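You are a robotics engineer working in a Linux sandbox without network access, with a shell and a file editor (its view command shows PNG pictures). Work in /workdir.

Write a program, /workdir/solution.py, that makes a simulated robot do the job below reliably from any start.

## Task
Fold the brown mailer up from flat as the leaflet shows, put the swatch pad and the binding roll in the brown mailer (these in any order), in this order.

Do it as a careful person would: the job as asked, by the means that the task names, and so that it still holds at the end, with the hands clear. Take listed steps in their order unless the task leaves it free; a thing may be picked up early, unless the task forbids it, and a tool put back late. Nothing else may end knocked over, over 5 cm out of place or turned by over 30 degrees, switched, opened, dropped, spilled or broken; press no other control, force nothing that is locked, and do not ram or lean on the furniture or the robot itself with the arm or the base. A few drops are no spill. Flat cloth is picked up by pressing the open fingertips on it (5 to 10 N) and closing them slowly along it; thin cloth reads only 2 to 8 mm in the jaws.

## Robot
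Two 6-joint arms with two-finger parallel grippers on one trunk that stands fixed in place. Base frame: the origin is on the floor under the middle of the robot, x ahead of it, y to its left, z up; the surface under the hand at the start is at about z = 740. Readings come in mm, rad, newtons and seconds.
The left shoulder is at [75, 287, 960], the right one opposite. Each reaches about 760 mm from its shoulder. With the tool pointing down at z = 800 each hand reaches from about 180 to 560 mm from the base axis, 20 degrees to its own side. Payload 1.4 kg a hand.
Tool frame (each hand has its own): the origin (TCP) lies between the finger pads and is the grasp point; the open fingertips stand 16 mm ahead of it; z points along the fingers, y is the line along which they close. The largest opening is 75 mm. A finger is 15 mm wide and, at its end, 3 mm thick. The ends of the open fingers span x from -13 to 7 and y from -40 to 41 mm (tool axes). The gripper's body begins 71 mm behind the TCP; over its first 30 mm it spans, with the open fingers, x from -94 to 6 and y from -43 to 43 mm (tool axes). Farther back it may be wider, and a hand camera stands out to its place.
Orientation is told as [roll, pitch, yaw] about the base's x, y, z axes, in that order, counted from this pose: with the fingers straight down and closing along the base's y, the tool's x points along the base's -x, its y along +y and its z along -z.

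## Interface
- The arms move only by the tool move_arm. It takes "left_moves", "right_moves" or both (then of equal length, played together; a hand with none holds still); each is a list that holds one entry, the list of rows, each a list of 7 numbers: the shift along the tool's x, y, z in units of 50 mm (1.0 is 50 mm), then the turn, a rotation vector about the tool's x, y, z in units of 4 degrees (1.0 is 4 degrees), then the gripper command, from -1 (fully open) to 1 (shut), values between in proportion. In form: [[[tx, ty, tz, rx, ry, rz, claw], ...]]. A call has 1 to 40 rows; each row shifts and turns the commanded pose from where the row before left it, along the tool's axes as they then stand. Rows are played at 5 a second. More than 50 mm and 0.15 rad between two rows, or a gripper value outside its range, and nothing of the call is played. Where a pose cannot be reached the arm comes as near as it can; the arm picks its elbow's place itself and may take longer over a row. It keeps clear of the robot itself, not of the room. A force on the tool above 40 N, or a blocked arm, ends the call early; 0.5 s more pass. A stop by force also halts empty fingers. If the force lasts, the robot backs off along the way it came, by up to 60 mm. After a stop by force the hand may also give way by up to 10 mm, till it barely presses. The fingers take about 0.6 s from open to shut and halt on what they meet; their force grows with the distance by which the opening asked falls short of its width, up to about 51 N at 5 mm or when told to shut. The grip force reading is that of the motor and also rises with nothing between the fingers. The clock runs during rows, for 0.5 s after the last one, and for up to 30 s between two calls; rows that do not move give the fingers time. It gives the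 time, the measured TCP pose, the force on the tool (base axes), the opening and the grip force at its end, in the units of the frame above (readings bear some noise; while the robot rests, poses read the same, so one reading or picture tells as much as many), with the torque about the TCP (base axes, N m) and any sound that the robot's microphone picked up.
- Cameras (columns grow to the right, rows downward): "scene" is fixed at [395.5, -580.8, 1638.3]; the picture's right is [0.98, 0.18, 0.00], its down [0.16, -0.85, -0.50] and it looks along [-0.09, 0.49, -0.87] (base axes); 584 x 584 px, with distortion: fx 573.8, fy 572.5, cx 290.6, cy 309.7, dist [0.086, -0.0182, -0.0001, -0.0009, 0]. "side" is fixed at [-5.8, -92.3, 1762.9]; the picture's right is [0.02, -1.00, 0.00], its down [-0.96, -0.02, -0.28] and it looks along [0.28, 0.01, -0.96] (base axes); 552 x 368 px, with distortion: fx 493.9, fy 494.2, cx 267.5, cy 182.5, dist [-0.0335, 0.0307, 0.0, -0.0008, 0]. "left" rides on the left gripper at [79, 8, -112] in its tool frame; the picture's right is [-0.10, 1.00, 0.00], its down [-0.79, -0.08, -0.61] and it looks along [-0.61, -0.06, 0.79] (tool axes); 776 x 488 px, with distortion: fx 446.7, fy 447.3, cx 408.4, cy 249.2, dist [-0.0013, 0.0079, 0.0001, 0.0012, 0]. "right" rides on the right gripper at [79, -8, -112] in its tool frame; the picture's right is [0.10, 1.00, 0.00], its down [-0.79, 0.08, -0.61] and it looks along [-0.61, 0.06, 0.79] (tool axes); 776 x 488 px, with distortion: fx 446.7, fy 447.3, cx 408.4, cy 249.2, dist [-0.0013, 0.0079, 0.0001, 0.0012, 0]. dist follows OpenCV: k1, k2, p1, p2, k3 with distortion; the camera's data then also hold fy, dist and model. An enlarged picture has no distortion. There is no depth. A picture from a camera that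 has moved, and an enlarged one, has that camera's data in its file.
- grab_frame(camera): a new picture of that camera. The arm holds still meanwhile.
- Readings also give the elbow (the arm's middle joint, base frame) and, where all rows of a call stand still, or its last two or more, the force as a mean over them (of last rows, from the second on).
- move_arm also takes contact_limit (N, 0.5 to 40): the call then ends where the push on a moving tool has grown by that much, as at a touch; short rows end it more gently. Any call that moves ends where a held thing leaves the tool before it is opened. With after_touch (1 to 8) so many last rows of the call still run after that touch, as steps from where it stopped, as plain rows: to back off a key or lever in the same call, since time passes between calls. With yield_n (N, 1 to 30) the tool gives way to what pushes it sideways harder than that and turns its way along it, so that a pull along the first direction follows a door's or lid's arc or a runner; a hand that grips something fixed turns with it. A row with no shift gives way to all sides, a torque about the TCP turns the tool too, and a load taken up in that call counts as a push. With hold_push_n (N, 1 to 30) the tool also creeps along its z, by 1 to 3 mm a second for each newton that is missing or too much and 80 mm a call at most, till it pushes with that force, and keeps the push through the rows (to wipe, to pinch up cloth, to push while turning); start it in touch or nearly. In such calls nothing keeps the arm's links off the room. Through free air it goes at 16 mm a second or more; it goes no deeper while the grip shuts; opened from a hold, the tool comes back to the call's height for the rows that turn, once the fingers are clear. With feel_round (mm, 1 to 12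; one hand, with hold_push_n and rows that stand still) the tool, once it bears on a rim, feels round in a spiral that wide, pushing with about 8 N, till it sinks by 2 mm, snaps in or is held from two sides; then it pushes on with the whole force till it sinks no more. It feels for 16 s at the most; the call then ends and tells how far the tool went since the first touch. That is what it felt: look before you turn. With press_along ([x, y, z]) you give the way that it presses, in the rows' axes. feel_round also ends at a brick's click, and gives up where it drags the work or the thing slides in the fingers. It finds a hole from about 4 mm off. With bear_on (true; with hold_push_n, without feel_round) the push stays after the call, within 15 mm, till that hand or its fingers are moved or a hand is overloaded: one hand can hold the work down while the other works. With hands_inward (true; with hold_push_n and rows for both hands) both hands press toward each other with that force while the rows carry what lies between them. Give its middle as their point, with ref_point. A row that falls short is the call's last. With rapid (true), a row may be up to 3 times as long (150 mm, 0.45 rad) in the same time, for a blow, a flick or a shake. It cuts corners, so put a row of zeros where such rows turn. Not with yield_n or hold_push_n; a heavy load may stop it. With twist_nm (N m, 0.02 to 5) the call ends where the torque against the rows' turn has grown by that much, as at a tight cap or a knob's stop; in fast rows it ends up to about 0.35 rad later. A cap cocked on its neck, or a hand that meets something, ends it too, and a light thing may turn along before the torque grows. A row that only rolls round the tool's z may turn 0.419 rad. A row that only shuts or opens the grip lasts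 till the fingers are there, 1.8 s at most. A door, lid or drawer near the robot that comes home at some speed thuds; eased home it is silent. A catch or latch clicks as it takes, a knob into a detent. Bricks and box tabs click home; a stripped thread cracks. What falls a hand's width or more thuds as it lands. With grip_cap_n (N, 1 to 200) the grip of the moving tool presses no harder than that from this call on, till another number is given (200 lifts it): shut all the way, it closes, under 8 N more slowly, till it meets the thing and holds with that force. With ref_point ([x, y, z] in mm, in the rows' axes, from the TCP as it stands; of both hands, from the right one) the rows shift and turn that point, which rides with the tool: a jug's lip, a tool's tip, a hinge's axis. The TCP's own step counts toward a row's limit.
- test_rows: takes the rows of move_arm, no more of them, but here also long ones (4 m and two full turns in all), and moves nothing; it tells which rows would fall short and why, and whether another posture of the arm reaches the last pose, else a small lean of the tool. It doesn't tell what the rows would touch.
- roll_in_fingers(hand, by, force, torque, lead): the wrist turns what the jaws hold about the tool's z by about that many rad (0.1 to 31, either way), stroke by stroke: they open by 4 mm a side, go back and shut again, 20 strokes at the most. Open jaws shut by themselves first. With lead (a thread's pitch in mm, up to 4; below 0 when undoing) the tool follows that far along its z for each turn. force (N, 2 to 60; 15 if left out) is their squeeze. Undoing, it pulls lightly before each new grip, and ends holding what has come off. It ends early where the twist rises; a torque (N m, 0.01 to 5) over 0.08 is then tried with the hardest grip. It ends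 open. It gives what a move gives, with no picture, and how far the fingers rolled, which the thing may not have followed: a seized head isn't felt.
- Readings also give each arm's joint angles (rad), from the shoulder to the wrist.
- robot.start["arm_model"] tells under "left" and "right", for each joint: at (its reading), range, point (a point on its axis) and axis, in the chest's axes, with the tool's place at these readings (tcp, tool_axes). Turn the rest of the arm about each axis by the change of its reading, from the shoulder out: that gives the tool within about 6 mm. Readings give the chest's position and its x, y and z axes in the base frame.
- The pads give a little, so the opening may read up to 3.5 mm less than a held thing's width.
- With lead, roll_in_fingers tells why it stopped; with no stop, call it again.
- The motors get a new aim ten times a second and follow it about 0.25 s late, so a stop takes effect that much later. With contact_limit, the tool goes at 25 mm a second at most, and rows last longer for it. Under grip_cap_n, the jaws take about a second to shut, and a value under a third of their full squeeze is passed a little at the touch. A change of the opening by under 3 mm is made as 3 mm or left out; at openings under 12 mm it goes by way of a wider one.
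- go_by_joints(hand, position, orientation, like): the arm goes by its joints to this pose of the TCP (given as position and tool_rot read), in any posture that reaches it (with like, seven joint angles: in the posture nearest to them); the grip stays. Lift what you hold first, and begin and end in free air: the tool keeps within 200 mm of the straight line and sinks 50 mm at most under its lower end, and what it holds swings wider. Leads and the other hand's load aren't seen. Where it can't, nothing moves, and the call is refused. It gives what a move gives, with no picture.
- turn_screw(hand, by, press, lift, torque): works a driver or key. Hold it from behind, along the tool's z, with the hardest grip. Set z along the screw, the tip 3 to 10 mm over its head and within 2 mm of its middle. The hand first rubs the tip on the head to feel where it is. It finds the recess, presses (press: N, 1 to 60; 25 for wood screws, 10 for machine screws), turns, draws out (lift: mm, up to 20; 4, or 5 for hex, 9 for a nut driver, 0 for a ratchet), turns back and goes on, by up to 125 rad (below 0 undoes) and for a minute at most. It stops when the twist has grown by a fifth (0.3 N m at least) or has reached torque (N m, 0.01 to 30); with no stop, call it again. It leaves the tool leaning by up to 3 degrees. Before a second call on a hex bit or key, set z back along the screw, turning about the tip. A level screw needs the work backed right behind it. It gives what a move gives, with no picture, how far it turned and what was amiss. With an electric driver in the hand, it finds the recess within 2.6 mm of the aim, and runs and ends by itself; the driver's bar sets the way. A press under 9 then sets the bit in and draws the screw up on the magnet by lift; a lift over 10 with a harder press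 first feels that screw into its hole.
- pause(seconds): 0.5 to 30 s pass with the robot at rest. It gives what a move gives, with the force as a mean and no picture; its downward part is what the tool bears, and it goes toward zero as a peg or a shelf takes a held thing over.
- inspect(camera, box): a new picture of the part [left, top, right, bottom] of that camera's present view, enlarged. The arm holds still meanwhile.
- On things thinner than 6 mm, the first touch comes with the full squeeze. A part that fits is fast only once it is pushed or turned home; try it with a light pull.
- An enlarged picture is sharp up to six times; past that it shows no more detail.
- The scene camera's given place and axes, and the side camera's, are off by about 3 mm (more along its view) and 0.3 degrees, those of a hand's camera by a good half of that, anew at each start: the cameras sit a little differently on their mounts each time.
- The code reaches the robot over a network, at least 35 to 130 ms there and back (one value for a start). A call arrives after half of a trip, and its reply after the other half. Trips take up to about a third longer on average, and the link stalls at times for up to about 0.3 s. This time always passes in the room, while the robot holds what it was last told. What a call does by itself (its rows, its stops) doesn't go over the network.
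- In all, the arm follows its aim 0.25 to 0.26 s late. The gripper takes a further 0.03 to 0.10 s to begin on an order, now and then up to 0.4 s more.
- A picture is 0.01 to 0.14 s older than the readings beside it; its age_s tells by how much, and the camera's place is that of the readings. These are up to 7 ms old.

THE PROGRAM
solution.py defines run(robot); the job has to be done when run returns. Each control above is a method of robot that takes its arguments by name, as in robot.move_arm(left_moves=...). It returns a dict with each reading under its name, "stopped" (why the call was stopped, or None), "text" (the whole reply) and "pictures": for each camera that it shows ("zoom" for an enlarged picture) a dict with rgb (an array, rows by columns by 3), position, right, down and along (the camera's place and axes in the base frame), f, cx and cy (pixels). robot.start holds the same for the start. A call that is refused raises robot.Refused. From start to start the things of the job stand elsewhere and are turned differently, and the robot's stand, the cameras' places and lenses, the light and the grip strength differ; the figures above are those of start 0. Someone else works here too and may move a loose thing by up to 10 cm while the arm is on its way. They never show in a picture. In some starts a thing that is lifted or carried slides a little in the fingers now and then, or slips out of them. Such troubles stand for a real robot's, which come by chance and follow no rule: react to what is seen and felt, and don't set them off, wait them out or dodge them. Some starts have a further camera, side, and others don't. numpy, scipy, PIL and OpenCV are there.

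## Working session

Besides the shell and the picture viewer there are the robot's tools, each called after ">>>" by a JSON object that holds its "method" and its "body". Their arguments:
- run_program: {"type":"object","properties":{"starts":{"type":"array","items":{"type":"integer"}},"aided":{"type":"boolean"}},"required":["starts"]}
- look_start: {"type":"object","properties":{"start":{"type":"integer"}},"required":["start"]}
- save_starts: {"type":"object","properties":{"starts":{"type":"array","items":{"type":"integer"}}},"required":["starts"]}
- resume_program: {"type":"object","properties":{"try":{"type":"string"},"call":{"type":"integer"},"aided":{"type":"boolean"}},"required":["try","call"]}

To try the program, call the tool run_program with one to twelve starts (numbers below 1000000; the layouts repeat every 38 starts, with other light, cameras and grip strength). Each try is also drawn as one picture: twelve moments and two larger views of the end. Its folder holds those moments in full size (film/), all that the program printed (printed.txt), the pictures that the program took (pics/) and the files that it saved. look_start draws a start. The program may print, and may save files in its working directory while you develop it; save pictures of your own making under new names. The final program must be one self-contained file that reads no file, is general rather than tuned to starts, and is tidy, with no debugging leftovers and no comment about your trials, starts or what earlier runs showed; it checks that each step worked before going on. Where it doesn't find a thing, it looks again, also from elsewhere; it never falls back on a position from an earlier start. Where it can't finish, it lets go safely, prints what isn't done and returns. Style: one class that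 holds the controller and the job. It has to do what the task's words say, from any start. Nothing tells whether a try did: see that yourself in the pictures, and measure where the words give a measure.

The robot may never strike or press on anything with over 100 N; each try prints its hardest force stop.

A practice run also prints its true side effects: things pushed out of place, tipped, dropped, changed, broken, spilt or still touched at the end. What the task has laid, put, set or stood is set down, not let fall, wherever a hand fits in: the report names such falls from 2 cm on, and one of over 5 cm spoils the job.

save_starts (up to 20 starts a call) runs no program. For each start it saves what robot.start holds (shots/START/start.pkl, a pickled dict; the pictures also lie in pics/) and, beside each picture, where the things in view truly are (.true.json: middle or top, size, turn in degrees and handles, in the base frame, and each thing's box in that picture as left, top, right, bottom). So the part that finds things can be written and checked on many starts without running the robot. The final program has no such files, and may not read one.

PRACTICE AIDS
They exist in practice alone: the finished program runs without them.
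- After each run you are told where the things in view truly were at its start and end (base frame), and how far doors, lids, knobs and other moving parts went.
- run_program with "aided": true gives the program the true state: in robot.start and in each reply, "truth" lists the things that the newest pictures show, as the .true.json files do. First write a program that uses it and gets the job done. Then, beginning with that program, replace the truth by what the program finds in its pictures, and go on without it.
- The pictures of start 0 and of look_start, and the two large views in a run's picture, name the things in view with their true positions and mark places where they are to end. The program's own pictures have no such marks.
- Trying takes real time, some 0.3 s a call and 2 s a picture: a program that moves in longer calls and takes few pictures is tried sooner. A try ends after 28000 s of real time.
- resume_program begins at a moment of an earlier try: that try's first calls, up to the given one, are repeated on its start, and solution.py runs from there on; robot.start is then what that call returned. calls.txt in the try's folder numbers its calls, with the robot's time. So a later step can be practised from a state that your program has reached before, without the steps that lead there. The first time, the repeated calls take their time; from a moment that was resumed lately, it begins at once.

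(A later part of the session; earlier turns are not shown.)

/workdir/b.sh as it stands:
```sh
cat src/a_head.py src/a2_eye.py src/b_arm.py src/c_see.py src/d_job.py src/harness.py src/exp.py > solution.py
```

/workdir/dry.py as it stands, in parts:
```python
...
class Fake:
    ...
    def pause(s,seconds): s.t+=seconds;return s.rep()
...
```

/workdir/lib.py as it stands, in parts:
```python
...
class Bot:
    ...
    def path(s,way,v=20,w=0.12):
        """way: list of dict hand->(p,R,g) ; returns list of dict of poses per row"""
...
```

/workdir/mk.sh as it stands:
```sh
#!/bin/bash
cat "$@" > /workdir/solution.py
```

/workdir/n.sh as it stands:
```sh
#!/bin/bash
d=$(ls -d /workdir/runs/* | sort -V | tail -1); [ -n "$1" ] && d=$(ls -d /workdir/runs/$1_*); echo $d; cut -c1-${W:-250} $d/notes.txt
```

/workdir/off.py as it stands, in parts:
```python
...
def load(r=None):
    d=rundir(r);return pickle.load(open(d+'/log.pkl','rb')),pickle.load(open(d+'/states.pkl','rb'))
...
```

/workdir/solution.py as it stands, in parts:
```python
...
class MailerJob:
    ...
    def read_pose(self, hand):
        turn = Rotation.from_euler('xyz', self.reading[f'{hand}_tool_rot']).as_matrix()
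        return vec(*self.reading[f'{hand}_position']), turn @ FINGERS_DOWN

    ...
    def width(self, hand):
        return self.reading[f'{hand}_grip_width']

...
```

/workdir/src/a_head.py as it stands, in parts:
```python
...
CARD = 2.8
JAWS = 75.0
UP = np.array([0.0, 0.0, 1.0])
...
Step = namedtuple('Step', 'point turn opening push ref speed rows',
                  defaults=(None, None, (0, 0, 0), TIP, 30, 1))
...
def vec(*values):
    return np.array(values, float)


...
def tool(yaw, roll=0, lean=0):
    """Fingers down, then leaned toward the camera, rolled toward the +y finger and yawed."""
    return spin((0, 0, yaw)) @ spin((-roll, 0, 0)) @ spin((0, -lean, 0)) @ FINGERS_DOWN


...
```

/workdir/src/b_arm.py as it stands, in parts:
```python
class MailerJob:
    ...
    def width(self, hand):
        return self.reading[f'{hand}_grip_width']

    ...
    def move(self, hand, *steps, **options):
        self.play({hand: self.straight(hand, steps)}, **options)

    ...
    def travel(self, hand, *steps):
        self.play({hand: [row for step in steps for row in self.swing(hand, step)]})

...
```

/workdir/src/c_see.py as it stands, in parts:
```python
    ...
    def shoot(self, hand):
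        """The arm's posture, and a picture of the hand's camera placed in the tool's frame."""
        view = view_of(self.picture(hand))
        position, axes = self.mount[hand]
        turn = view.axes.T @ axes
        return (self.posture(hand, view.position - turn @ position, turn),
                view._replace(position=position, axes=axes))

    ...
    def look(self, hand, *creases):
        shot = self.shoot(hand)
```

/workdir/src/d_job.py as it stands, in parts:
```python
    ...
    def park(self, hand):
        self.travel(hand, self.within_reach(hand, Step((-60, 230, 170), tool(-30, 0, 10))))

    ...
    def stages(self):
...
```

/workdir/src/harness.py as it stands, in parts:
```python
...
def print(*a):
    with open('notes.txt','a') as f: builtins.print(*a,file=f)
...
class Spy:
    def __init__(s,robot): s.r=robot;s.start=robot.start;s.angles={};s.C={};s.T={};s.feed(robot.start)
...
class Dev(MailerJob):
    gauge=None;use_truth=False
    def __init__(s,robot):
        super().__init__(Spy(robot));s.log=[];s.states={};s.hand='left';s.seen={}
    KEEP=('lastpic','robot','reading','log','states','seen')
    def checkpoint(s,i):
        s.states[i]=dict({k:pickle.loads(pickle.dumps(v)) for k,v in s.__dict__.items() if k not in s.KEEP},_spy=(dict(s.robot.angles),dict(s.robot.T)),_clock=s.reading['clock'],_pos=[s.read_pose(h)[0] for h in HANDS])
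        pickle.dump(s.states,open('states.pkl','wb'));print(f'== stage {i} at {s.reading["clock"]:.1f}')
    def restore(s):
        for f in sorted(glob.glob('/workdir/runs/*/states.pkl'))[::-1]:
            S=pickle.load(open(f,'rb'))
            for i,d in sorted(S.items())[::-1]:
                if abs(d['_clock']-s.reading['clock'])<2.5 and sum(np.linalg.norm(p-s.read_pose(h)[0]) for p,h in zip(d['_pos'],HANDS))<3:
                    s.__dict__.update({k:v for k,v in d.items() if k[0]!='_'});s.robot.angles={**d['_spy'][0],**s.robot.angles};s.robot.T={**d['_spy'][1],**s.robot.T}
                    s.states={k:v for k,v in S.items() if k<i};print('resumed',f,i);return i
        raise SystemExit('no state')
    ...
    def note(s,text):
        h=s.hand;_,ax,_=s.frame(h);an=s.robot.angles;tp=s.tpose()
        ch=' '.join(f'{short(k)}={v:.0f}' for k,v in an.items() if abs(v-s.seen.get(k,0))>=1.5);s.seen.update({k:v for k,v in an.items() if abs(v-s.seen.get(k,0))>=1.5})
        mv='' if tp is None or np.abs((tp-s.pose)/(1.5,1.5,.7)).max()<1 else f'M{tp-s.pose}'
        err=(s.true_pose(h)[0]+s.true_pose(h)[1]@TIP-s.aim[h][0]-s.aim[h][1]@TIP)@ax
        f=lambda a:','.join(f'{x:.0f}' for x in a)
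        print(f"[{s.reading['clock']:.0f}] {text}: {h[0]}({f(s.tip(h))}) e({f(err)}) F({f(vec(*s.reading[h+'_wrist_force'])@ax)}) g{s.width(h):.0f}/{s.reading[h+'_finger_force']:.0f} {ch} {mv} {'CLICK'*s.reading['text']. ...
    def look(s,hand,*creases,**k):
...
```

```bash
cd /workdir; sed -n 26,71p dev.py | cut -c1-250; for r in 025 026 027 028 029 033; do echo "--$r"; sed -n '/^def run/,$p' runs/${r}_*/solution.py | cut -c1-220 | head -14; cut -c1-150 runs/${r}_*/notes.txt | head -16; done 2>/dev/null | cut -c1-170 | head -120
```

```text
def ori(y,roll=0,n=None,lean=0):
    """tool down, closing along y; rolled so that n rises; leaned about tool y (positive: body to the camera's side)"""
    y=A(*y);R=np.array([np.cross(y,-Z),y,-Z]).T@Ry(-lean)
    return R if n is None else rv(np.radians(roll)*np.cross(A(*n),Z))@R
def squeeze(b,h,P,n,sg,rolls,cap=9,N=20,lat=0,lean=0,land=True,tilt=-1.8,span=69):
    n=A(*n);y=sg*n;ref=lambda g=None:(0,-sg*(b.w(h) if g is None else g)/2,16);pt=lambda z:(P[0],P[1],z);O=lambda a:ori(y,a,n,lean)
    def rp(t): b.rp(t+' m%.2f r%.1f'%(b.Mf.T@A(*b.last[h+'_moment'])@np.cross(n,Z),np.degrees(np.arcsin(sg*b.true(h)[1][2,1]))),[h],ref())
    if land:
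        b.mv([{h:(pt(70),O(tilt),75,ref(75))},{h:(pt(12),None,75,ref(75))},{h:(pt(2.8),None,75,ref(75)),'v':4},{h:(pt(2.8),None,75,ref(75),-N*Z)}],v=30);rp('down')
    b.mv({h:(pt(2.8),None,span-9,ref(span),-N*Z)},grip_cap_n=cap);rp('shut')
    for a in rolls:
        b.mv({h:(pt(2.8),O(a),span-9,ref(span),-N*Z-n*lat*min(1,max(a,0)/12)),'n':3});rp(f'roll{a}')
        if b.w(h)<span-8: return False
    return True
def transit(b,h,pt,R,g,ref=(0,0,16),up=130):
    """joint-space move to above pt"""
    m=b.M[h];K=m.K;p0,R0_=b.t[h]
    z=b.Mf.T@(p0+R0_@A(0,0,16)-b.o)
    if z[2]<up-10: b.mv({h:((z[0],z[1],up),None,None)},v=30)
    Rw=b.Mf@R;p=b.o+b.Mf@A(pt[0],pt[1],up)-Rw@A(*ref);best=None
    az=np.arctan2(*(p-K.pt[0])[1::-1])
    for q6 in (-1.5,0,1.5):
        q,e=K.ik(p,Rw,A(az,.8,1.4,.9,1.57,q6),80)
        if best is None or e<best[1]-.1: best=q,e
    q0=m.q.copy();q1=best[0]
    if best[1]>2: print('TRANSIT off',best)
    n=int(np.abs(q1-q0).max()/.2)+1;way=[]
    for k in range(1,n+1):
        pp,RR=K.fk(q0+(q1-q0)*k/n);way.append({h:(b.Mf.T@(pp-b.o),b.Mf.T@RR,g,(0,0,0))})
    b.mv(way,v=45,w=.145)
def lever(b,h,H,n,sg,a,r,steps,cap,N,lat=0,lean=0,bite=9,land=True,th0=0,tilt=-1.8,rep=1):
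    """H: hinge point; anchor a inside; steps of (roll, angle or None for stick)"""
    n=A(*n);y=sg*n;P=A(*H,2.8)-a*n;ref=lambda g:(0,-sg*g/2,16);O=lambda x:ori(y,x,n,lean)
    def rp(t): b.rp(t+' r%.0f'%(np.degrees(np.arcsin(sg*b.true(h)[1][2,1]))),[h],ref(b.w(h)))
    if land:
        b.mv([{h:(P+70*Z,O(tilt),75,ref(75))},{h:(P+10*Z,None,75,ref(75))}]*(land<2)+[{h:(P,O(tilt),75,ref(75)),"v":4},{h:(P,None,75,ref(75),-N*Z)}],v=30);rp("down")
    p=r*np.sin(np.radians(th0));g=a+r*np.cos(np.radians(th0))
    b.mv({h:(P,None,g-bite,ref(g),-N*Z)},grip_cap_n=cap);rp('shut')
    for i,(ro,th) in enumerate(steps):
        x=np.radians(ro);d=np.arcsin((p+a*np.sin(x))/r) if th is None else np.radians(th-ro)
        g=a*np.cos(x)+r*np.cos(d)
        b.mv({h:(P,O(ro),max(0,g-bite),ref(g),-N*Z-n*lat*min(1,max(ro,0)/12)),'n':3})
        if i%rep==rep-1 or i==len(steps)-1: rp(f'{ro}/{ro+np.degrees(d):.0f} g{g:.0f}')
    return P,ref,O

rad=np.radians
--025
def run(robot):
    b=Dev(robot,30,'021');h='left';n=(-1,0,0);y=(1,0,0);ref=(0,-37.5,16);V=70
    try:
        b.mv([{h:((-62,45,2.8),None,60,(0,34,16)),'n':6}]);b.rp('unload')
        b.mv([{h:((-62,45,90),None,68,(0,34,16))}]);b.fr()
        RH=ori((0,1,0),30,(0,1,0),10)
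        b.mv([{'right':((20,-100,100),RH,0),h:((-130,V,70),ori(y,-15,n,20),75,ref)},{'right':((20,-15,20),None,0),h:((-122,V,6),None,75,ref)},{'right':((20,-15,2.8),None,
        def W(a,F=4):
            t=np.radians(a);e=A(-np.cos(t),0,np.sin(t));nn=A(np.sin(t),0,np.cos(t));H=A(-64,V,1.4)
            p=H+58*e-1.4*nn-19*A(-.3,0,.95) if a<72 else H+39*e-1.4*nn
            return {h:(p,None,75,ref,F*nn)}
        b.mv([W(24,0)]);b.rp('touch',[h],ref);lo=24
        for top in (70,90,110,130,150,165):
            b.mv([W(a) for a in np.arange(lo+6,top,8)]+[W(top)],v=10);b.rp(f'to{top}',[h],ref)
resumed /workdir/runs/021_start30/state.pkl 26.4
[28] unload: l[-95.1  43.7   2.2] F[-0.  -0.1  0.9] g62 f0 | r[-105.3 -239.2  196.8] F[0.7 0.4 0. ] g75 f0 | M[375, 54, 742] y-74 F=24
[35] hold: l[-86.7  68.4  16.1] F[0.7 1.  0.9] g75 f0 | r[ 13.2 -15.6  -5.2] F[-1.1 -3.2 28. ] g0 f41 | M[375, 54, 741] y-74 F=24
[36] touch: l[-112.6   69.3    5.3] F[-1.7 -0.   0.1] g75 f0 | M[375, 54, 741] y-74 F=24
[38] to70: l[-82.5  70.6  36. ] F[-5.7  1.5 -0.3] g75 f0 | M[375, 54, 741] y-74 F=66
[39] back: l[-112.6   69.2    4.6] F[ 0.2 -0.7  0.5] g75 f0 | M[375, 54, 741] y-74 F=30.4
[42] to90: l[-69.8  70.1  38.7] F[-5.9  1.4  1.9] g75 f0 | M[375, 54, 741] y-74 F=78.2
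[44] back: l[-108.1   69.7   13.4] F[0.7 0.7 1.7] g75 f0 | M[375, 54, 741] y-74 F=37.7
[46] to110: l[-61.3  70.6  37.1] F[-7.   1.5  0.7] g75 f0 | M[376, 55, 741] y-75 F=89.1
[48] back: l[-102.3   69.1   22. ] F[ 0.7 -0.2  1.1] g75 f0 | M[376, 55, 741] y-75 F=42.7
[52] to130: l[-46.4  69.7  30.6] F[-4.2  0.8  4.8] g75 f0 | M[376, 55, 741] y-75 F=117.5
[54] back: l[-93.9  69.9  28.3] F[ 1.  -0.6  0.6] g75 f0 | M[376, 55, 741] y-75 F=58.5
[57] to150: l[-31.7  68.7  24.8] F[-3.7  1.9 16.3] g75 f0 | M[376, 55, 741] y-75 F=142.2 Lfe=-14.1 Rfe=-14.1
[60] back: l[-85.8  69.4  34.4] F[ 0.6  0.8 -2.7] g75 f0 | M[376, 55, 741] y-75 Lfe=-3.2 F=72.3 Rfe=-3.2
[63] to165: l[-29.   70.4  17.9] F[-5.8  5.9 32.2] g75 f0 | M[376, 55, 741] y-75 F=149.2 Lfe=-32.2 Rfe=-32.2
[66] back: l[-79.   69.5  37. ] F[ 0.3  0.  -1.3] g75 f0 | M[376, 55, 741] y-75 Lfe=-26.6 F=80.4 Rfe=-26.6
--026
def run(robot):
    b=Dev(robot,30);h='right';n=(1,0,0);sg=1;H=(64,-112)
    try:
        transit(b,h,(85,-112),ori(n),75,up=90)
        P,ref,O=lever(b,h,H,n,sg,15,55.7,[(x,None) for x in(3,10,18,26,34,42,50)],cap=21,N=27,lat=6);b.shot(h);b.shot('scene',(80,-100,30),300)
        b.mv([{h:(P,None,70,ref(66),-8*Z),'n':3},{h:(P,O(0),75,ref(75),-5*Z)},{h:(P+5*Z,O(0),75,ref(75))}]);b.rp('back',[h],ref(75));b.shot(h)
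    except SystemExit: pass
    b.save()
[7] down r-3: r[  45.6 -114.1   -4.5] F[ 2.7  0.3 26.8] g75 f0 | M[376, 54, 742] y-74
[8] shut r-3: r[  46.4 -113.6   -4.2] F[ 0.8 -0.4 26.7] g71 f21 | M[376, 54, 742] y-74
[9] 3/4 g71 r2: r[  44.4 -113.4   -3.9] F[ 4.6 -1.1 26.6] g71 f19 | M[376, 54, 742] y-74 Rbe=2.7 B=5.8
[10] 10/13 g70 r7: r[  38.9 -113.8   -7.7] F[ 3.  -1.4 26.3] g70 f22 | M[376, 54, 742] y-74 Rbe=9.7 B=13.6
[12] 18/23 g70 r15: r[  37.4 -114.2   -9.6] F[ 2.3 -2.4 34.5] g69 f17 | M[376, 54, 742] y-74 t1 Rbe=12 B=23.2
STOPPED stopped in row 3 (right hand): the force on the tool passed its limit at 46 N (the readings are from after the stop); the commanded pose is no
--027
def run(robot):
    b=Dev(robot,30);h='right';n=(1,0,0);sg=1;H=(64,-112)
    try:
        transit(b,h,(85,-112),ori(n),75,up=90)
        P,ref,O=lever(b,h,H,n,sg,15,55.7,[(x,None) for x in(3,10,18,26,34,42,50)],cap=21,N=25,lat=6);b.shot(h);b.shot('scene',(80,-100,30),300)
        b.mv([{h:(P,None,70,ref(66),-8*Z),'n':3},{h:(P,O(0),75,ref(75),-5*Z)},{h:(P+5*Z,O(0),75,ref(75))}]);b.rp('back',[h],ref(75));b.shot(h)
    except SystemExit: pass
    b.save()
[7] down r-2: r[  47.3 -114.1   -2.9] F[-0.2 -1.2 23.7] g75 f0 | M[376, 54, 742] y-74
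[8] shut r-2: r[  47.7 -113.3   -3.1] F[ 0.1 -1.1 24.5] g71 f21 | M[376, 54, 742] y-74
[9] 3/4 g71 r2: r[  44.6 -113.4   -3.4] F[ 3.1 -1.6 24.2] g71 f20 | M[376, 54, 742] y-74 Rbe=3.3 B=6
[11] 10/13 g70 r9: r[  47.  -113.    -3.2] F[ 5.6 -1.1 23.1] g64 f12 | M[376, 54, 742] y-74 Rbe=11.1 B=13.7
[12] 18/23 g70 r17: r[  45.6 -113.3   -3.5] F[ 6.5 -0.5 22. ] g64 f9 | M[376, 54, 741] y-74 Rbe=13.5 B=22.8
[14] 26/33 g69 r25: r[  45.3 -113.2   -3.6] F[ 4.5 -0.  23.1] g59 f0 | M[376, 54, 742] y-74 B=3.4 lid=-1
[15] 34/43 g68 r32: r[  43.1 -113.2   -5.9] F[ 4.1 -2.1 23.2] g59 f0 | M[376, 54, 742] y-74 B=3.4 lid=-1
[16] 42/52 g66 r40: r[  42.1 -113.3   -7.1] F[ 3.5 -1.4 20.9] g54 f0 | M[376, 54, 742] y-74 B=3.4 lid=-1
[17] 50/62 g64 r48: r[  41.3 -112.9   -7.7] F[ 1.  -1.6 24.4] g54 f0 | M[376, 54, 742] y-74 B=3.4 lid=-1
[20] back: r[  48.5 -112.3    7.6] F[-1.7  0.1  0.1] g73 f0 | M[377, 55, 742] y-74 B=3.6 lid=-1
--028
def run(robot):
    b=Dev(robot,30,'027');h='right';n=(1,0,0);sg=1;H=(64,-112);r=55.7
    try:
        for cyc in range(4):
            th=b.ang('back wall');a=min(44,71-r*np.cos(np.radians(th)))
            if th<28: st=[(x,None) for x in(10,20,30,40,50)];cap=17;N=26;lat=6
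            else:
                top=min(135,2*th+45);st=[(max(0,min(55,(t-th)*.6,t-45)),t) for t in np.linspace(th+8,top,6)];cap=15;N=22;lat=4
            print('cycle',th,a)
            P,ref,O=lever(b,h,H,n,sg,a,r,st,cap=cap,N=N,lat=lat,bite=18 if th<28 else 4,th0=th,land=2);b.shot(h);b.shot('scene',(80,-100,30),300)
            g=b.w(h)
            b.mv([{h:(P,None,g+6,ref(g+6),-6*Z),'n':2},{h:(P,O(0),75,ref(75),-5*Z)},{h:(P+3*Z,O(0),75,ref(75))}]);b.rp('back',[h],ref(75))
    except SystemExit: pass
    b.save()
resumed /workdir/runs/027_start30/state.pkl 20.5
cycle 3.6 15.409911226545269
[22] down r-2: r[  48.7 -113.9   -3.2] F[ 0.4 -0.2 24.5] g73 f0 | M[376, 55, 742] y-74 B=3.6 lid=-1
[24] shut r-2: r[  47.5 -113.7   -3.7] F[ 1.4  0.9 25.5] g70 f14 | M[377, 55, 742] y-74 B=3.9 lid=-1
[25] 10/16 g71 r8: r[  40.9 -112.7   -4.7] F[ 2.6 -1.9 26.3] g69 f16 | M[376, 55, 742] y-74 B=18.9 lid=-1
[27] 20/29 g69 r19: r[  44.9 -112.7   -3.7] F[ 5.7 -0.2 22.1] g62 f9 | M[376, 55, 742] y-74 B=31.3 lid=-1
[29] 30/42 g68 r30: r[  51.1 -113.    -3.3] F[ 7.   0.8 17. ] g52 f5 | M[371, 52, 742] y-73 Rbe=3.4 B=36.4
[30] 40/54 g66 r39: r[  48.1 -112.9   -3.4] F[ 8.7  0.9 17.9] g51 f16 | M[368, 51, 742] y-73 Rbe=3.3 B=45.6
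[31] 50/66 g63 r48: r[  42.5 -113.6   -7. ] F[ 7.7  1.4 18.8] g51 f16 | M[365, 49, 742] y-73 Rbe=3.4 B=54.4
--029
def run(robot):
    b=Dev(robot,30,'025');h='left';n=(0,1,0);sg=1;y=n
    try:
        R=ori(y,-25,n,15)
        b.mv({h:((-85,70,90),None,None)});transit(b,h,(-110,140),R,0,up=90)
        b.mv([{h:((-110,135,30),R,0)}]+ear(b,h,-1,1,80,range(-40,91,13),R),v=15);b.rp('ear90',[h])
        b.mv(ear(b,h,-1,1,80,range(105,151,15),R),v=15);b.rp('ear150',[h]);b.shot('scene',(-40,100,30),300)
        b.upd(robot.pause(seconds=15));b.rp('held',[h])
        b.mv(ear(b,h,-1,1,80,range(135,59,-15),R,F=0)+[{h:((-20,135,90),R,0)}],v=15);b.rp('rest',[h])
        b.mv({h:((0,190,90),ori(y),75)})
        P,ref,O=lever(b,h,(0,165),n,sg,12,60,[(x,None) for x in(5,15,25)],cap=15,N=24,lat=4,bite=18)
        g=b.w(h)
        b.mv([{h:(P,None,g+8,ref(g+8),-6*Z),'n':2},{h:(P+25*Z,None,75,ref(75))},{h:(A(0,160,60),O(0),75,ref(75))}]);b.rp('back',[h],ref(75))
        b.mv({h:((0,245,40),O(-35),0)});b.shot(h)
resumed /workdir/runs/025_start30/state.pkl 65.6
SHORT left  row 5 (row 5: the arm would meet the robot's body; short by 6.0 mm and 0.0 rad)
--033
def run(robot):
    b=Dev(robot,30,'027');h='right';n=(1,0,0);sg=1;H=(64,-112);r=55.7
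    try:
        P,ref,O=lever(b,h,H,n,sg,15,r,[(x,None) for x in(10,20)],cap=14,N=26,lat=4,bite=18,th0=3.6,land=2)
        for i in range(2): b.upd(robot.pause(seconds=7));b.rp('held',[h])
        g=b.w(h)
        b.mv([{h:(P,None,g+8,ref(g+8),-6*Z),'n':2},{h:(P,O(0),75,ref(75),-3*Z)},{h:(P+70*Z,O(0),75,ref(75))}]);b.rp('back',[h],ref(75));b.fr()
        RH=ori((0,1,0),30,(0,1,0),10)
        b.mv([{h:((-10,-15,80),RH,0)},{h:((-10,-15,20),None,0)},{h:((-10,-15,2.8),None,0),'v':5},{h:((-10,-15,2.8),None,0,(0,0,16),(0,0,-26))}],v=30);b.rp('hold',[h])
        h='left';th=b.ang('back wall');R=ori(n,38,n)
        transit(b,h,(325,15),R,0,up=130)
        ze=235*np.sin(rad(th))
        b.mv([{h:((325,15,ze+5),R,0)},{h:((308,15,4),R,0)},{h:((304,15,2),R,0)}],v=8);b.rp('claw',[h])
```

```bash
cd /workdir; grep -n "29\.[0-9] s\|103\.[0-9] s" runs/062*/calls.txt; cat > src/exp.py <<'E'
LAST=1
def setup(j):
    j.use_truth=True;st=j.stages()
    def trial(hand,wall,cap,N,slack,tilt,pics=False,centre=False):
        s, v, span = (1, 112, 69) if wall == 'back' else (-1, 65, 69)
        anchor = vec(s * (49 if wall == 'back' else 51.5), v, CARD)
        def step(height, roll, opening, gap, push=(0, 0, 0), **more):
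            return Step(anchor + height * UP, tool(-90, -s * roll), opening, push,(0, -s * gap / 2, 16), **more)
        def pic(t):
            if pics: j.shoot(hand);j.log[-1].update(tag=t,push=j.push[hand].copy(),aim=j.aim[hand])
        print('--',hand,wall,cap,N,slack,tilt)
        j.travel(hand, step(60, tilt, JAWS, JAWS));j.look(hand)
        j.move(hand, step(10, tilt, JAWS, JAWS), step(0, tilt, JAWS, JAWS, speed=4),step(0, tilt, JAWS, JAWS, -(5 if slack else N) * UP),grip_cap_n=cap)
        j.note('down');pic('down')
        if slack:
            j.move(hand, step(0, tilt, 75-slack, 75-slack, -5 * UP,rows=3));j.note('slack');pic('slack')
            j.move(hand, step(0, tilt, 75-slack, 75-slack, -N * UP))
        j.move(hand, step(0, tilt, span - 18, span, -N * UP));j.note('shut');pic('shut')
        for roll in (1,4,8):
            j.move(hand, step(0, roll, span - 18, span, (-4 * s*roll/12, 0, -N), rows=2));j.note(f'roll{roll}');pic(f'roll{roll}')
            if j.width(hand)<56: break
        gap = min(j.width(hand) + 8, JAWS)
        j.move(hand, step(0, 0, gap, gap, -6 * UP, rows=2), step(0, 0, JAWS, JAWS, -3 * UP),step(20, 0, JAWS, JAWS))
    def exp():
        j.park('right')
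        trial('left','back',14,26,0,-2,True)
        trial('left','back',20,26,0,-2)
        trial('left','back',14,26,7,-2,True)
        trial('left','back',14,26,0,-4)
        trial('left','back',18,26,7,-4)
    st[1]=exp;j.stages=lambda:st
E
sh b.sh
```

```text
31:31 29.4 s move_arm
32:32 29.6 s grab_frame
33:33 29.8 s grab_frame
55:55 103.3 s move_arm
70:70 129.9 s move_arm
```

>>> {"method": "resume_program", "body": {"try": "062_start25", "call": 33, "aided": true}}

```text
start 25: the program crashed; ended at 30 s after 0 calls; force stops 0; side effects: none; picture: runs/063_start25/film.png
truly, at the start (base frame, mm): brown mailer middle [410.0, 125.0, 741.0], turned -78.0 degrees; swatch pad middle [557.0, -105.0, 752.0], turned 164.0 degrees; brown mailer inside top [414.0, 126.0, 743.0], turned -78.0 degrees; binding roll middle [386.0, -208.0, 756.0], turned 56.0 degrees; brown mailer left outer wall middle [382.0, 254.0, 741.0], turned to 0.0 degrees (shut 90.0, open 0.0); brown mailer left wall top middle [375.0, 286.0, 741.0], turned to 0.0 degrees (shut 90.0, open 0.0); brown mailer left front ear middle [293.0, 231.0, 741.0], turned to 0.0 degrees (shut 90.0, open 0.0); brown mailer left back ear middle [472.0, 270.0, 741.0], turned to 0.0 degrees (shut 90.0, open 0.0); brown mailer left inner wall middle [368.0, 317.0, 741.0], turned to 0.0 degrees (shut 90.0, open 0.0); brown mailer front wall middle [320.0, 105.0, 741.0], turned to 0.0 degrees (shut 90.0, open 0.0); brown mailer right inner wall middle [452.0, -67.0, 741.0], turned to 0.0 degrees (shut 90.0, open 0.0); brown mailer back wall middle [501.0, 145.0, 741.0], turned to 0.0 degrees (shut 90.0, open 0.0); brown mailer right front ear middle [348.0, -20.0, 741.0], turned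 to -0.0 degrees (shut 90.0, open 0.0); brown mailer right wall top middle [445.0, -36.0, 741.0], turned to 0.0 degrees (shut 90.0, open 0.0); brown mailer right outer wall middle [439.0, -5.0, 741.0], turned to 0.0 degrees (shut 90.0, open 0.0); brown mailer left lid wing middle [568.0, 276.0, 741.0], turned to 0.0 degrees (shut 90.0, open 0.0)
truly, at the end (base frame, mm): brown mailer middle [410.0, 125.0, 741.0], turned -78.0 degrees; swatch pad middle [557.0, -105.0, 752.0], turned 164.0 degrees; brown mailer inside top [414.0, 126.0, 743.0], turned -78.0 degrees; binding roll middle [386.0, -208.0, 756.0], turned 56.0 degrees; brown mailer right inner wall middle [452.0, -67.0, 741.0], turned to 0.0 degrees (shut 90.0, open 0.0); brown mailer right wall top middle [445.0, -36.0, 741.0], turned to 0.0 degrees (shut 90.0, open 0.0); brown mailer right outer wall middle [439.0, -5.0, 741.0], turned to 0.0 degrees (shut 90.0, open 0.0); brown mailer right front ear middle [348.0, -20.0, 741.0], turned to -0.0 degrees (shut 90.0, open 0.0); brown mailer left wall top middle [375.0, 286.0, 741.0], turned to 0.0 degrees (shut 90.0, open 0.0); brown mailer left outer wall middle [382.0, 254.0, 741.0], turned to 0.0 degrees (shut 90.0, open 0.0); brown mailer left inner wall middle [368.0, 317.0, 741.0], turned to 0.0 degrees (shut 90.0, open 0.0); brown mailer right back ear middle [527.0, 19.0, 741.0], turned to 0.0 degrees (shut 90.0, open 0.0); brown mailer left back ear middle [472.0, 270.0, 741.0], turned to 0.0 degrees (shut 90.0, open 0.0); brown mailer left front ear middle [293.0, 231.0, 741.0], turned to 0.0 degrees (shut 90.0, open 0.0); brown mailer back wall middle [501.0, 145.0, 741.0], turned to 0.0 degrees (shut 90.0, open 0.0); brown mailer left lid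 wing middle [568.0, 276.0, 741.0], turned to 0.0 degrees (shut 90.0, open 0.0)
truly, parts that move: brown mailer left outer wall turns from 90 (shut) to 0 (open) degrees: 0 at the start, 0 to 0 on the way, 0 at the end; brown mailer left wall top turns from 90 (shut) to 0 (open) degrees: 0 at the start, 0 to 0 on the way, 0 at the end; brown mailer left front ear turns from 90 (shut) to 0 (open) degrees: 0 at the start, 0 to 0 on the way, 0 at the end; brown mailer left back ear turns from 90 (shut) to 0 (open) degrees: 0 at the start, 0 to 0 on the way, 0 at the end; brown mailer left inner wall turns from 90 (shut) to 0 (open) degrees: 0 at the start, 0 to 0 on the way, 0 at the end; brown mailer front wall turns from 90 (shut) to 0 (open) degrees: 0 at the start, 0 to 0 on the way, 0 at the end; brown mailer right inner wall turns from 90 (shut) to 0 (open) degrees: 0 at the start, 0 to 0 on the way, 0 at the end; brown mailer back wall turns from 90 (shut) to 0 (open) degrees: 0 at the start, 0 to 0 on the way, 0 at the end
Traceback (most recent call last):
  File "solution.py", line 961, in run
    j=Dev(robot);first=j.restore() if robot.start['clock']>0 else 0
  File "solution.py", line 920, in __init__
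    super().__init__(Spy(robot));s.log=[];s.states={};s.hand='left';s.seen={}
    ~~~~~~~~~~~~~~~~^^^^^^^^^^^^
  File "solution.py", line 352, in __init__
    view, (place, turn) = view_of(robot.start['pictures'][hand]), self.read_pose(hand)
                                  ~~~~~~~~~~~~~~~~~~~~~~~^^^^^^
KeyError: 'left'
```

```bash
cd /workdir; W=200 ./n.sh
```

```text
/workdir/runs/063_start25cut: /workdir/runs/063_start25/notes.txt: No such file or directory
```

```bash
cd /workdir; ls runs/062*/pics | grep -c png; python3 - <<'E'
p='src/harness.py';s=open(p).read()
s=s.replace("""        super().__init__(Spy(robot));s.log""","""        if robot.start['clock']>0: robot.start={**robot.start,**robot.pause(seconds=.5),'pictures':pickle.load(open('/workdir/shots/0/start.pkl','rb'))['pictures']}
        super().__init__(Spy(robot));s.log""")
s=s.replace("j=Dev(robot);first=j.restore() if robot.start['clock']>0 else 0","t0=robot.start['clock'];j=Dev(robot);first=j.restore(t0) if t0>0 else 0")
s=s.replace("def restore(s):","def restore(s,t0):").replace("abs(d['_clock']-s.reading['clock'])<2.5","abs(d['_clock']-t0)<2.5")
open(p,'w').write(s)
E
sh b.sh
```

```text
33
```

>>> {"method": "resume_program", "body": {"try": "062_start25", "call": 31, "aided": true}}

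```text
start 25: the program ran to its end; ended at 31 s after 1 calls; force stops 0; side effects: none; picture: runs/064_start25/film.png
truly, at the start (base frame, mm): brown mailer middle [410.0, 125.0, 741.0], turned -78.0 degrees; swatch pad middle [557.0, -105.0, 752.0], turned 164.0 degrees; brown mailer inside top [414.0, 126.0, 743.0], turned -78.0 degrees; binding roll middle [386.0, -208.0, 756.0], turned 56.0 degrees; brown mailer left outer wall middle [382.0, 254.0, 741.0], turned to 0.0 degrees (shut 90.0, open 0.0); brown mailer left wall top middle [375.0, 286.0, 741.0], turned to 0.0 degrees (shut 90.0, open 0.0); brown mailer left front ear middle [293.0, 231.0, 741.0], turned to 0.0 degrees (shut 90.0, open 0.0); brown mailer left back ear middle [472.0, 270.0, 741.0], turned to 0.0 degrees (shut 90.0, open 0.0); brown mailer left inner wall middle [368.0, 317.0, 741.0], turned to 0.0 degrees (shut 90.0, open 0.0); brown mailer front wall middle [320.0, 105.0, 741.0], turned to 0.0 degrees (shut 90.0, open 0.0); brown mailer right inner wall middle [452.0, -67.0, 741.0], turned to 0.0 degrees (shut 90.0, open 0.0); brown mailer back wall middle [501.0, 145.0, 741.0], turned to 0.0 degrees (shut 90.0, open 0.0); brown mailer right front ear middle [348.0, -20.0, 741.0], turned to -0.0 degrees (shut 90.0, open 0.0); brown mailer right wall top middle [445.0, -36.0, 741.0], turned to 0.0 degrees (shut 90.0, open 0.0); brown mailer right outer wall middle [439.0, -5.0, 741.0], turned to 0.0 degrees (shut 90.0, open 0.0); brown mailer left lid wing middle [568.0, 276.0, 741.0], turned to 0.0 degrees (shut 90.0, open 0.0)
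truly, at the end (base frame, mm): brown mailer middle [410.0, 125.0, 741.0], turned -78.0 degrees; swatch pad middle [557.0, -105.0, 752.0], turned 164.0 degrees; brown mailer inside top [414.0, 126.0, 743.0], turned -78.0 degrees; binding roll middle [386.0, -208.0, 756.0], turned 56.0 degrees; brown mailer right inner wall middle [452.0, -67.0, 741.0], turned to 0.0 degrees (shut 90.0, open 0.0); brown mailer right wall top middle [445.0, -36.0, 741.0], turned to 0.0 degrees (shut 90.0, open 0.0); brown mailer right outer wall middle [439.0, -5.0, 741.0], turned to 0.0 degrees (shut 90.0, open 0.0); brown mailer right front ear middle [348.0, -20.0, 741.0], turned to -0.0 degrees (shut 90.0, open 0.0); brown mailer left wall top middle [375.0, 286.0, 741.0], turned to 0.0 degrees (shut 90.0, open 0.0); brown mailer left outer wall middle [382.0, 254.0, 741.0], turned to 0.0 degrees (shut 90.0, open 0.0); brown mailer left inner wall middle [368.0, 317.0, 741.0], turned to 0.0 degrees (shut 90.0, open 0.0); brown mailer right back ear middle [527.0, 19.0, 741.0], turned to 0.0 degrees (shut 90.0, open 0.0); brown mailer left back ear middle [472.0, 270.0, 741.0], turned to 0.0 degrees (shut 90.0, open 0.0); brown mailer left front ear middle [293.0, 231.0, 741.0], turned to 0.0 degrees (shut 90.0, open 0.0); brown mailer back wall middle [501.0, 145.0, 741.0], turned to 0.0 degrees (shut 90.0, open 0.0); brown mailer left lid wing middle [568.0, 276.0, 741.0], turned to 0.0 degrees (shut 90.0, open 0.0)
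truly, parts that move: brown mailer left outer wall turns from 90 (shut) to 0 (open) degrees: 0 at the start, 0 to 0 on the way, 0 at the end; brown mailer left wall top turns from 90 (shut) to 0 (open) degrees: 0 at the start, 0 to 0 on the way, 0 at the end; brown mailer left front ear turns from 90 (shut) to 0 (open) degrees: 0 at the start, 0 to 0 on the way, 0 at the end; brown mailer left back ear turns from 90 (shut) to 0 (open) degrees: 0 at the start, 0 to 0 on the way, 0 at the end; brown mailer left inner wall turns from 90 (shut) to 0 (open) degrees: 0 at the start, 0 to 0 on the way, 0 at the end; brown mailer front wall turns from 90 (shut) to 0 (open) degrees: 0 at the start, 0 to 0 on the way, 0 at the end; brown mailer right inner wall turns from 90 (shut) to 0 (open) degrees: 0 at the start, 0 to 0 on the way, 0 at the end; brown mailer back wall turns from 90 (shut) to 0 (open) degrees: 0 at the start, 0 to 0 on the way, 0 at the end
```

```bash
cd /workdir; W=200 ./n.sh
```

```text
/workdir/runs/064_start25
resumed /workdir/runs/062_start25/states.pkl 1
Traceback (most recent call last):
  File "solution.py", line 966, in run
    if first<=i<=LAST: j.checkpoint(i);st()
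                       ~~~~~~~~~~~~^^^
  File "solution.py", line 924, in checkpoint
    s.states[i]=dict({k:pickle.loads(pickle.dumps(v)) for k,v in s.__dict__.items() if k not in s.KEEP},_spy=(dict(s.robot.angles),dict(s.robot.T)),_clock=s.reading['clock'],_pos=[s.read_pose(h)[0] fo
                                     ~~~~~~~~~~~~^^^
AttributeError: Can't get local object 'setup.<locals>.<lambda>'
```

```bash
cd /workdir; sed -i "s/KEEP=('lastpic',/KEEP=('stages','lastpic',/" src/harness.py; sed -i "s/s.__dict__.update({k:v for k,v in d.items() if k\[0\]!='_'})/s.__dict__.update({k:v for k,v in d.items() if k[0]!='_' and k!='use_truth'})/" src/harness.py
cat > smoke.py <<'E'
"""smoke.py run stage: runs solution.py against a kinematic fake from that checkpoint; prints the call to resume from"""
import sys,pickle,glob,os,runpy,numpy as np,cv2
from scipy.spatial.transform import Rotation
d=os.path.abspath(glob.glob(f'runs/{int(sys.argv[1]):03d}_*')[0]);S=pickle.load(open(d+'/states.pkl','rb'))[int(sys.argv[2])]
pics=pickle.load(open('shots/25/start.pkl','rb'))['pictures'];FD=np.diag([-1.,1,-1])
class Fake:
    class Refused(Exception): pass
    def __init__(s):
        s.P={h:(p,S['order'][h][1]) for h,p in zip(('left','right'),S['_pos'])};s.g=dict(S['opening']);s.t=S['_clock'];s.start=s.rep()
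    def rep(s):
        r={'stopped':None,'clock':s.t,'text':'','pictures':{}}
        for h in s.P: r.update({h+'_position':s.P[h][0],h+'_tool_rot':Rotation.from_matrix(s.P[h][1]@FD).as_euler('xyz'),h+'_grip_width':s.g[h],h+'_finger_force':10,h+'_wrist_force':(0,0,0),h+'_moment':(0,0,0)})
        return r
    def move_arm(s,**k):
        for h in s.P:
            for r in k.get(h+'_moves',[[]])[0]:
                r=np.array(r);assert np.linalg.norm(r[:3])<=1 and np.linalg.norm(r[3:6])*4<=8.59
                p,R=s.P[h];s.P[h]=p+R@r[:3]*50,R@cv2.Rodrigues(np.radians(r[3:6]*4))[0];s.g[h]=(1-r[6])*37.5
        s.t+=.7+.2*max(len(v[0]) for n,v in k.items() if 'moves' in n);return s.rep()
    def pause(s,seconds): s.t+=seconds;return s.rep()
    def grab_frame(s,camera):
        p=dict(pics[camera if camera in pics else 'scene'])
        if camera in s.P: m=S['mount'][camera];x,R=s.P[camera];A=m[1]@R.T;p.update(position=x+R@m[0],right=A[0],down=A[1],along=A[2])
        return {'pictures':{camera:p},'text':'','stopped':None,'clock':s.t}
os.makedirs('/tmp/smoke',exist_ok=True);os.chdir('/tmp/smoke');open('notes.txt','w').close()
f=Fake();runpy.run_path('/workdir/solution.py')['run'](f);t=open('notes.txt').read()
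print(t[t.index('Trace'):] if 'Trace' in t else t[-500:] if 'File' in t else f'ok {f.t-S["_clock"]:.0f} s, {len(t)} chars')
print('resume',os.path.basename(d),[l.split()[:2] for l in open(d+'/calls.txt') if abs(float(l.split()[1])-S['_clock'])<.7])
E
sh b.sh; python3 smoke.py 62 1
```

```text
ok 43 s, 1441 chars
resume 062_start25 [['31', '29.4'], ['32', '29.6'], ['33', '29.8']]
```

>>> {"method": "resume_program", "body": {"try": "062_start25", "call": 31, "aided": true}}

```text
start 25: the program ran to its end; ended at 90 s after 57 calls; force stops 0; side effects: none; picture: runs/065_start25/film.png
truly, at the start (base frame, mm): brown mailer middle [410.0, 125.0, 741.0], turned -78.0 degrees; swatch pad middle [557.0, -105.0, 752.0], turned 164.0 degrees; brown mailer inside top [414.0, 126.0, 743.0], turned -78.0 degrees; binding roll middle [386.0, -208.0, 756.0], turned 56.0 degrees; brown mailer left outer wall middle [382.0, 254.0, 741.0], turned to 0.0 degrees (shut 90.0, open 0.0); brown mailer left wall top middle [375.0, 286.0, 741.0], turned to 0.0 degrees (shut 90.0, open 0.0); brown mailer left front ear middle [293.0, 231.0, 741.0], turned to 0.0 degrees (shut 90.0, open 0.0); brown mailer left back ear middle [472.0, 270.0, 741.0], turned to 0.0 degrees (shut 90.0, open 0.0); brown mailer left inner wall middle [368.0, 317.0, 741.0], turned to 0.0 degrees (shut 90.0, open 0.0); brown mailer front wall middle [320.0, 105.0, 741.0], turned to 0.0 degrees (shut 90.0, open 0.0); brown mailer right inner wall middle [452.0, -67.0, 741.0], turned to 0.0 degrees (shut 90.0, open 0.0); brown mailer back wall middle [501.0, 145.0, 741.0], turned to 0.0 degrees (shut 90.0, open 0.0); brown mailer right front ear middle [348.0, -20.0, 741.0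], turned to -0.0 degrees (shut 90.0, open 0.0); brown mailer right wall top middle [445.0, -36.0, 741.0], turned to 0.0 degrees (shut 90.0, open 0.0); brown mailer right outer wall middle [439.0, -5.0, 741.0], turned to 0.0 degrees (shut 90.0, open 0.0); brown mailer left lid wing middle [568.0, 276.0, 741.0], turned to 0.0 degrees (shut 90.0, open 0.0)
truly, at the end (base frame, mm): brown mailer middle [411.0, 126.0, 741.0], turned -78.0 degrees; swatch pad middle [557.0, -105.0, 752.0], turned 164.0 degrees; brown mailer inside top [415.0, 127.0, 743.0], turned -78.0 degrees; binding roll middle [386.0, -208.0, 756.0], turned 56.0 degrees; brown mailer left back ear middle [475.0, 271.0, 742.0], turned to 1.2 degrees (shut 90.0, open 0.0); brown mailer left outer wall middle [384.0, 256.0, 742.0], turned to 0.0 degrees (shut 90.0, open 0.0); brown mailer left lid wing middle [570.0, 276.0, 742.0], turned to 1.2 degrees (shut 90.0, open 0.0); brown mailer left wall top middle [377.0, 288.0, 742.0], turned to 0.1 degrees (shut 90.0, open 0.0); brown mailer back wall middle [502.0, 145.0, 741.0], turned to 0.0 degrees (shut 90.0, open 0.0); brown mailer left inner wall middle [371.0, 319.0, 742.0], turned to 0.0 degrees (shut 90.0, open 0.0); brown mailer lid middle [592.0, 164.0, 742.0], turned to 0.2 degrees (shut 90.0, open 0.0); brown mailer left front ear middle [295.0, 233.0, 742.0], turned to 0.5 degrees (shut 90.0, open 0.0); brown mailer right inner wall middle [452.0, -66.0, 742.0], turned to -0.0 degrees (shut 90.0, open 0.0); brown mailer right wall top middle [445.0, -35.0, 742.0], turned to -0.1 degrees (shut 90.0, open 0.0); brown mailer front wall middle [321.0, 107.0, 742.0], turned to 0.0 degrees (shut 90.0, open 0.0); brown mailer right front ear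 middle [348.0, -18.0, 742.0], turned to -0.0 degrees (shut 90.0, open 0.0)
truly, parts that move: brown mailer left outer wall turns from 90 (shut) to 0 (open) degrees: 0 at the start, 0 to 0.5 on the way, 0 at the end; brown mailer left wall top turns from 90 (shut) to 0 (open) degrees: 0 at the start, 0 to 0.1 on the way, 0.1 at the end; brown mailer left front ear turns from 90 (shut) to 0 (open) degrees: 0 at the start, 0 to 0.5 on the way, 0.5 at the end; brown mailer left back ear turns from 90 (shut) to 0 (open) degrees: 0 at the start, 0 to 3.9 on the way, 1.2 at the end; brown mailer left inner wall turns from 90 (shut) to 0 (open) degrees: 0 at the start, 0 to 0 on the way, 0 at the end; brown mailer front wall turns from 90 (shut) to 0 (open) degrees: 0 at the start, 0 to 0 on the way, 0 at the end; brown mailer right inner wall turns from 90 (shut) to 0 (open) degrees: 0 at the start, 0 to 0 on the way, -0 at the end; brown mailer back wall turns from 90 (shut) to 0 (open) degrees: 0 at the start, 0 to 13.3 on the way, 0 at the end
```

```bash
cd /workdir; W=200 ./n.sh
```

```text
/workdir/runs/065_start25
resumed /workdir/runs/062_start25/states.pkl 1
== stage 1 at 30.5
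-- left back 14 26 0 -2
[35] look0: l(85,112,62) e(-1,0,1) F(-3,0,0) g75/0   
[38] down: l(84,113,2) e(-2,1,1) F(0,-2,29) g75/0   
[39] shut: l(81,113,2) e(-2,1,1) F(2,-1,30) g70/13   
[40] roll1: l(80,113,4) e(-3,1,0) F(3,-2,30) g70/13 back=4  
[42] roll4: l(79,112,5) e(-4,0,0) F(4,-1,30) g70/12 back=8  
[43] roll8: l(77,112,6) e(-6,0,-1) F(4,-1,29) g70/9 Lbe=4 back=12  
-- left back 20 26 0 -2
[46] look6: l(87,113,60) e(0,1,-1) F(0,-1,0) g75/0 Lbe=1 back=0  
[48] down: l(85,112,2) e(-1,0,1) F(-1,-1,30) g75/0   
[49] shut: l(82,113,3) e(-1,1,1) F(4,-1,28) g70/19   
[50] roll1: l(81,112,4) e(-2,0,1) F(2,-2,29) g70/19 back=4  
[51] roll4: l(80,112,6) e(-3,0,0) F(4,-1,28) g70/18 back=8  
[53] roll8: l(75,114,6) e(-8,2,-1) F(2,-2,29) g52/0 back=0  
-- left back 14 26 7 -2
[56] look7: l(85,113,61) e(-1,1,0) F(-2,0,0) g75/0   
[58] down: l(86,112,4) e(-1,0,2) F(-1,0,11) g74/0   
[59] slack: l(85,111,4) e(2,-1,3) F(3,-2,10) g70/7   
[62] shut: l(82,113,3) e(-1,1,1) F(1,0,28) g70/15   
[63] roll1: l(81,112,4) e(-3,0,1) F(3,-2,29) g69/15 back=4  
[64] roll4: l(80,112,6) e(-4,0,1) F(5,-1,30) g69/13 back=8  
[66] roll8: l(78,112,6) e(-6,0,-1) F(4,-2,29) g69/11 Lbe=4 back=12  
-- left back 14 26 0 -4
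[68] look14: l(85,112,59) e(-2,0,-1) F(-1,-1,-1) g75/0 Lbe=1 back=0  
[71] down: l(86,112,2) e(-1,0,2) F(-7,-1,30) g74/0   
[72] shut: l(87,113,2) e(4,1,2) F(-1,-1,28) g66/11  M[ 2.3  1.  -0.4] 
[73] roll1: l(85,112,5) e(2,0,1) F(3,0,30) g65/8 back=5 M[ 2.2  1.  -0.4] 
[74] roll4: l(84,112,6) e(1,0,1) F(4,-1,29) g65/15 back=9 M[ 2.2  1.  -0.4] 
[75] roll8: l(83,112,8) e(0,0,0) F(3,-1,29) g64/12 Lbe=4 back=13 M[ 2.2  0.9 -0.4] 
-- left back 18 26 7 -4
[78] look15: l(84,112,59) e(-2,0,-1) F(0,0,0) g75/0 Lbe=1 back=-0  
[80] down: l(87,112,4) e(0,0,4) F(-4,1,12) g75/0   
[81] slack: l(88,111,4) e(5,-1,3) F(3,-2,10) g68/0   
[84] shut: l(87,112,2) e(4,0,1) F(-2,-1,30) g64/12  M[ 1.6  0.7 -0.1] 
[85] roll1: l(85,111,4) e(1,-1,1) F(3,-2,29) g63/15 back=5 M[ 1.5  0.7 -0.1] 
[86] roll4: l(84,111,5) e(0,-1,0) F(2,0,28) g62/15 back=9 M[ 1.5  0.6 -0.1] 
[88] roll8: l(82,111,8) e(-1,-1,0) F(3,0,28) g62/15 back=13 M[ 1.6  0.7 -0.2] 
== stage 2 at 89.7
```

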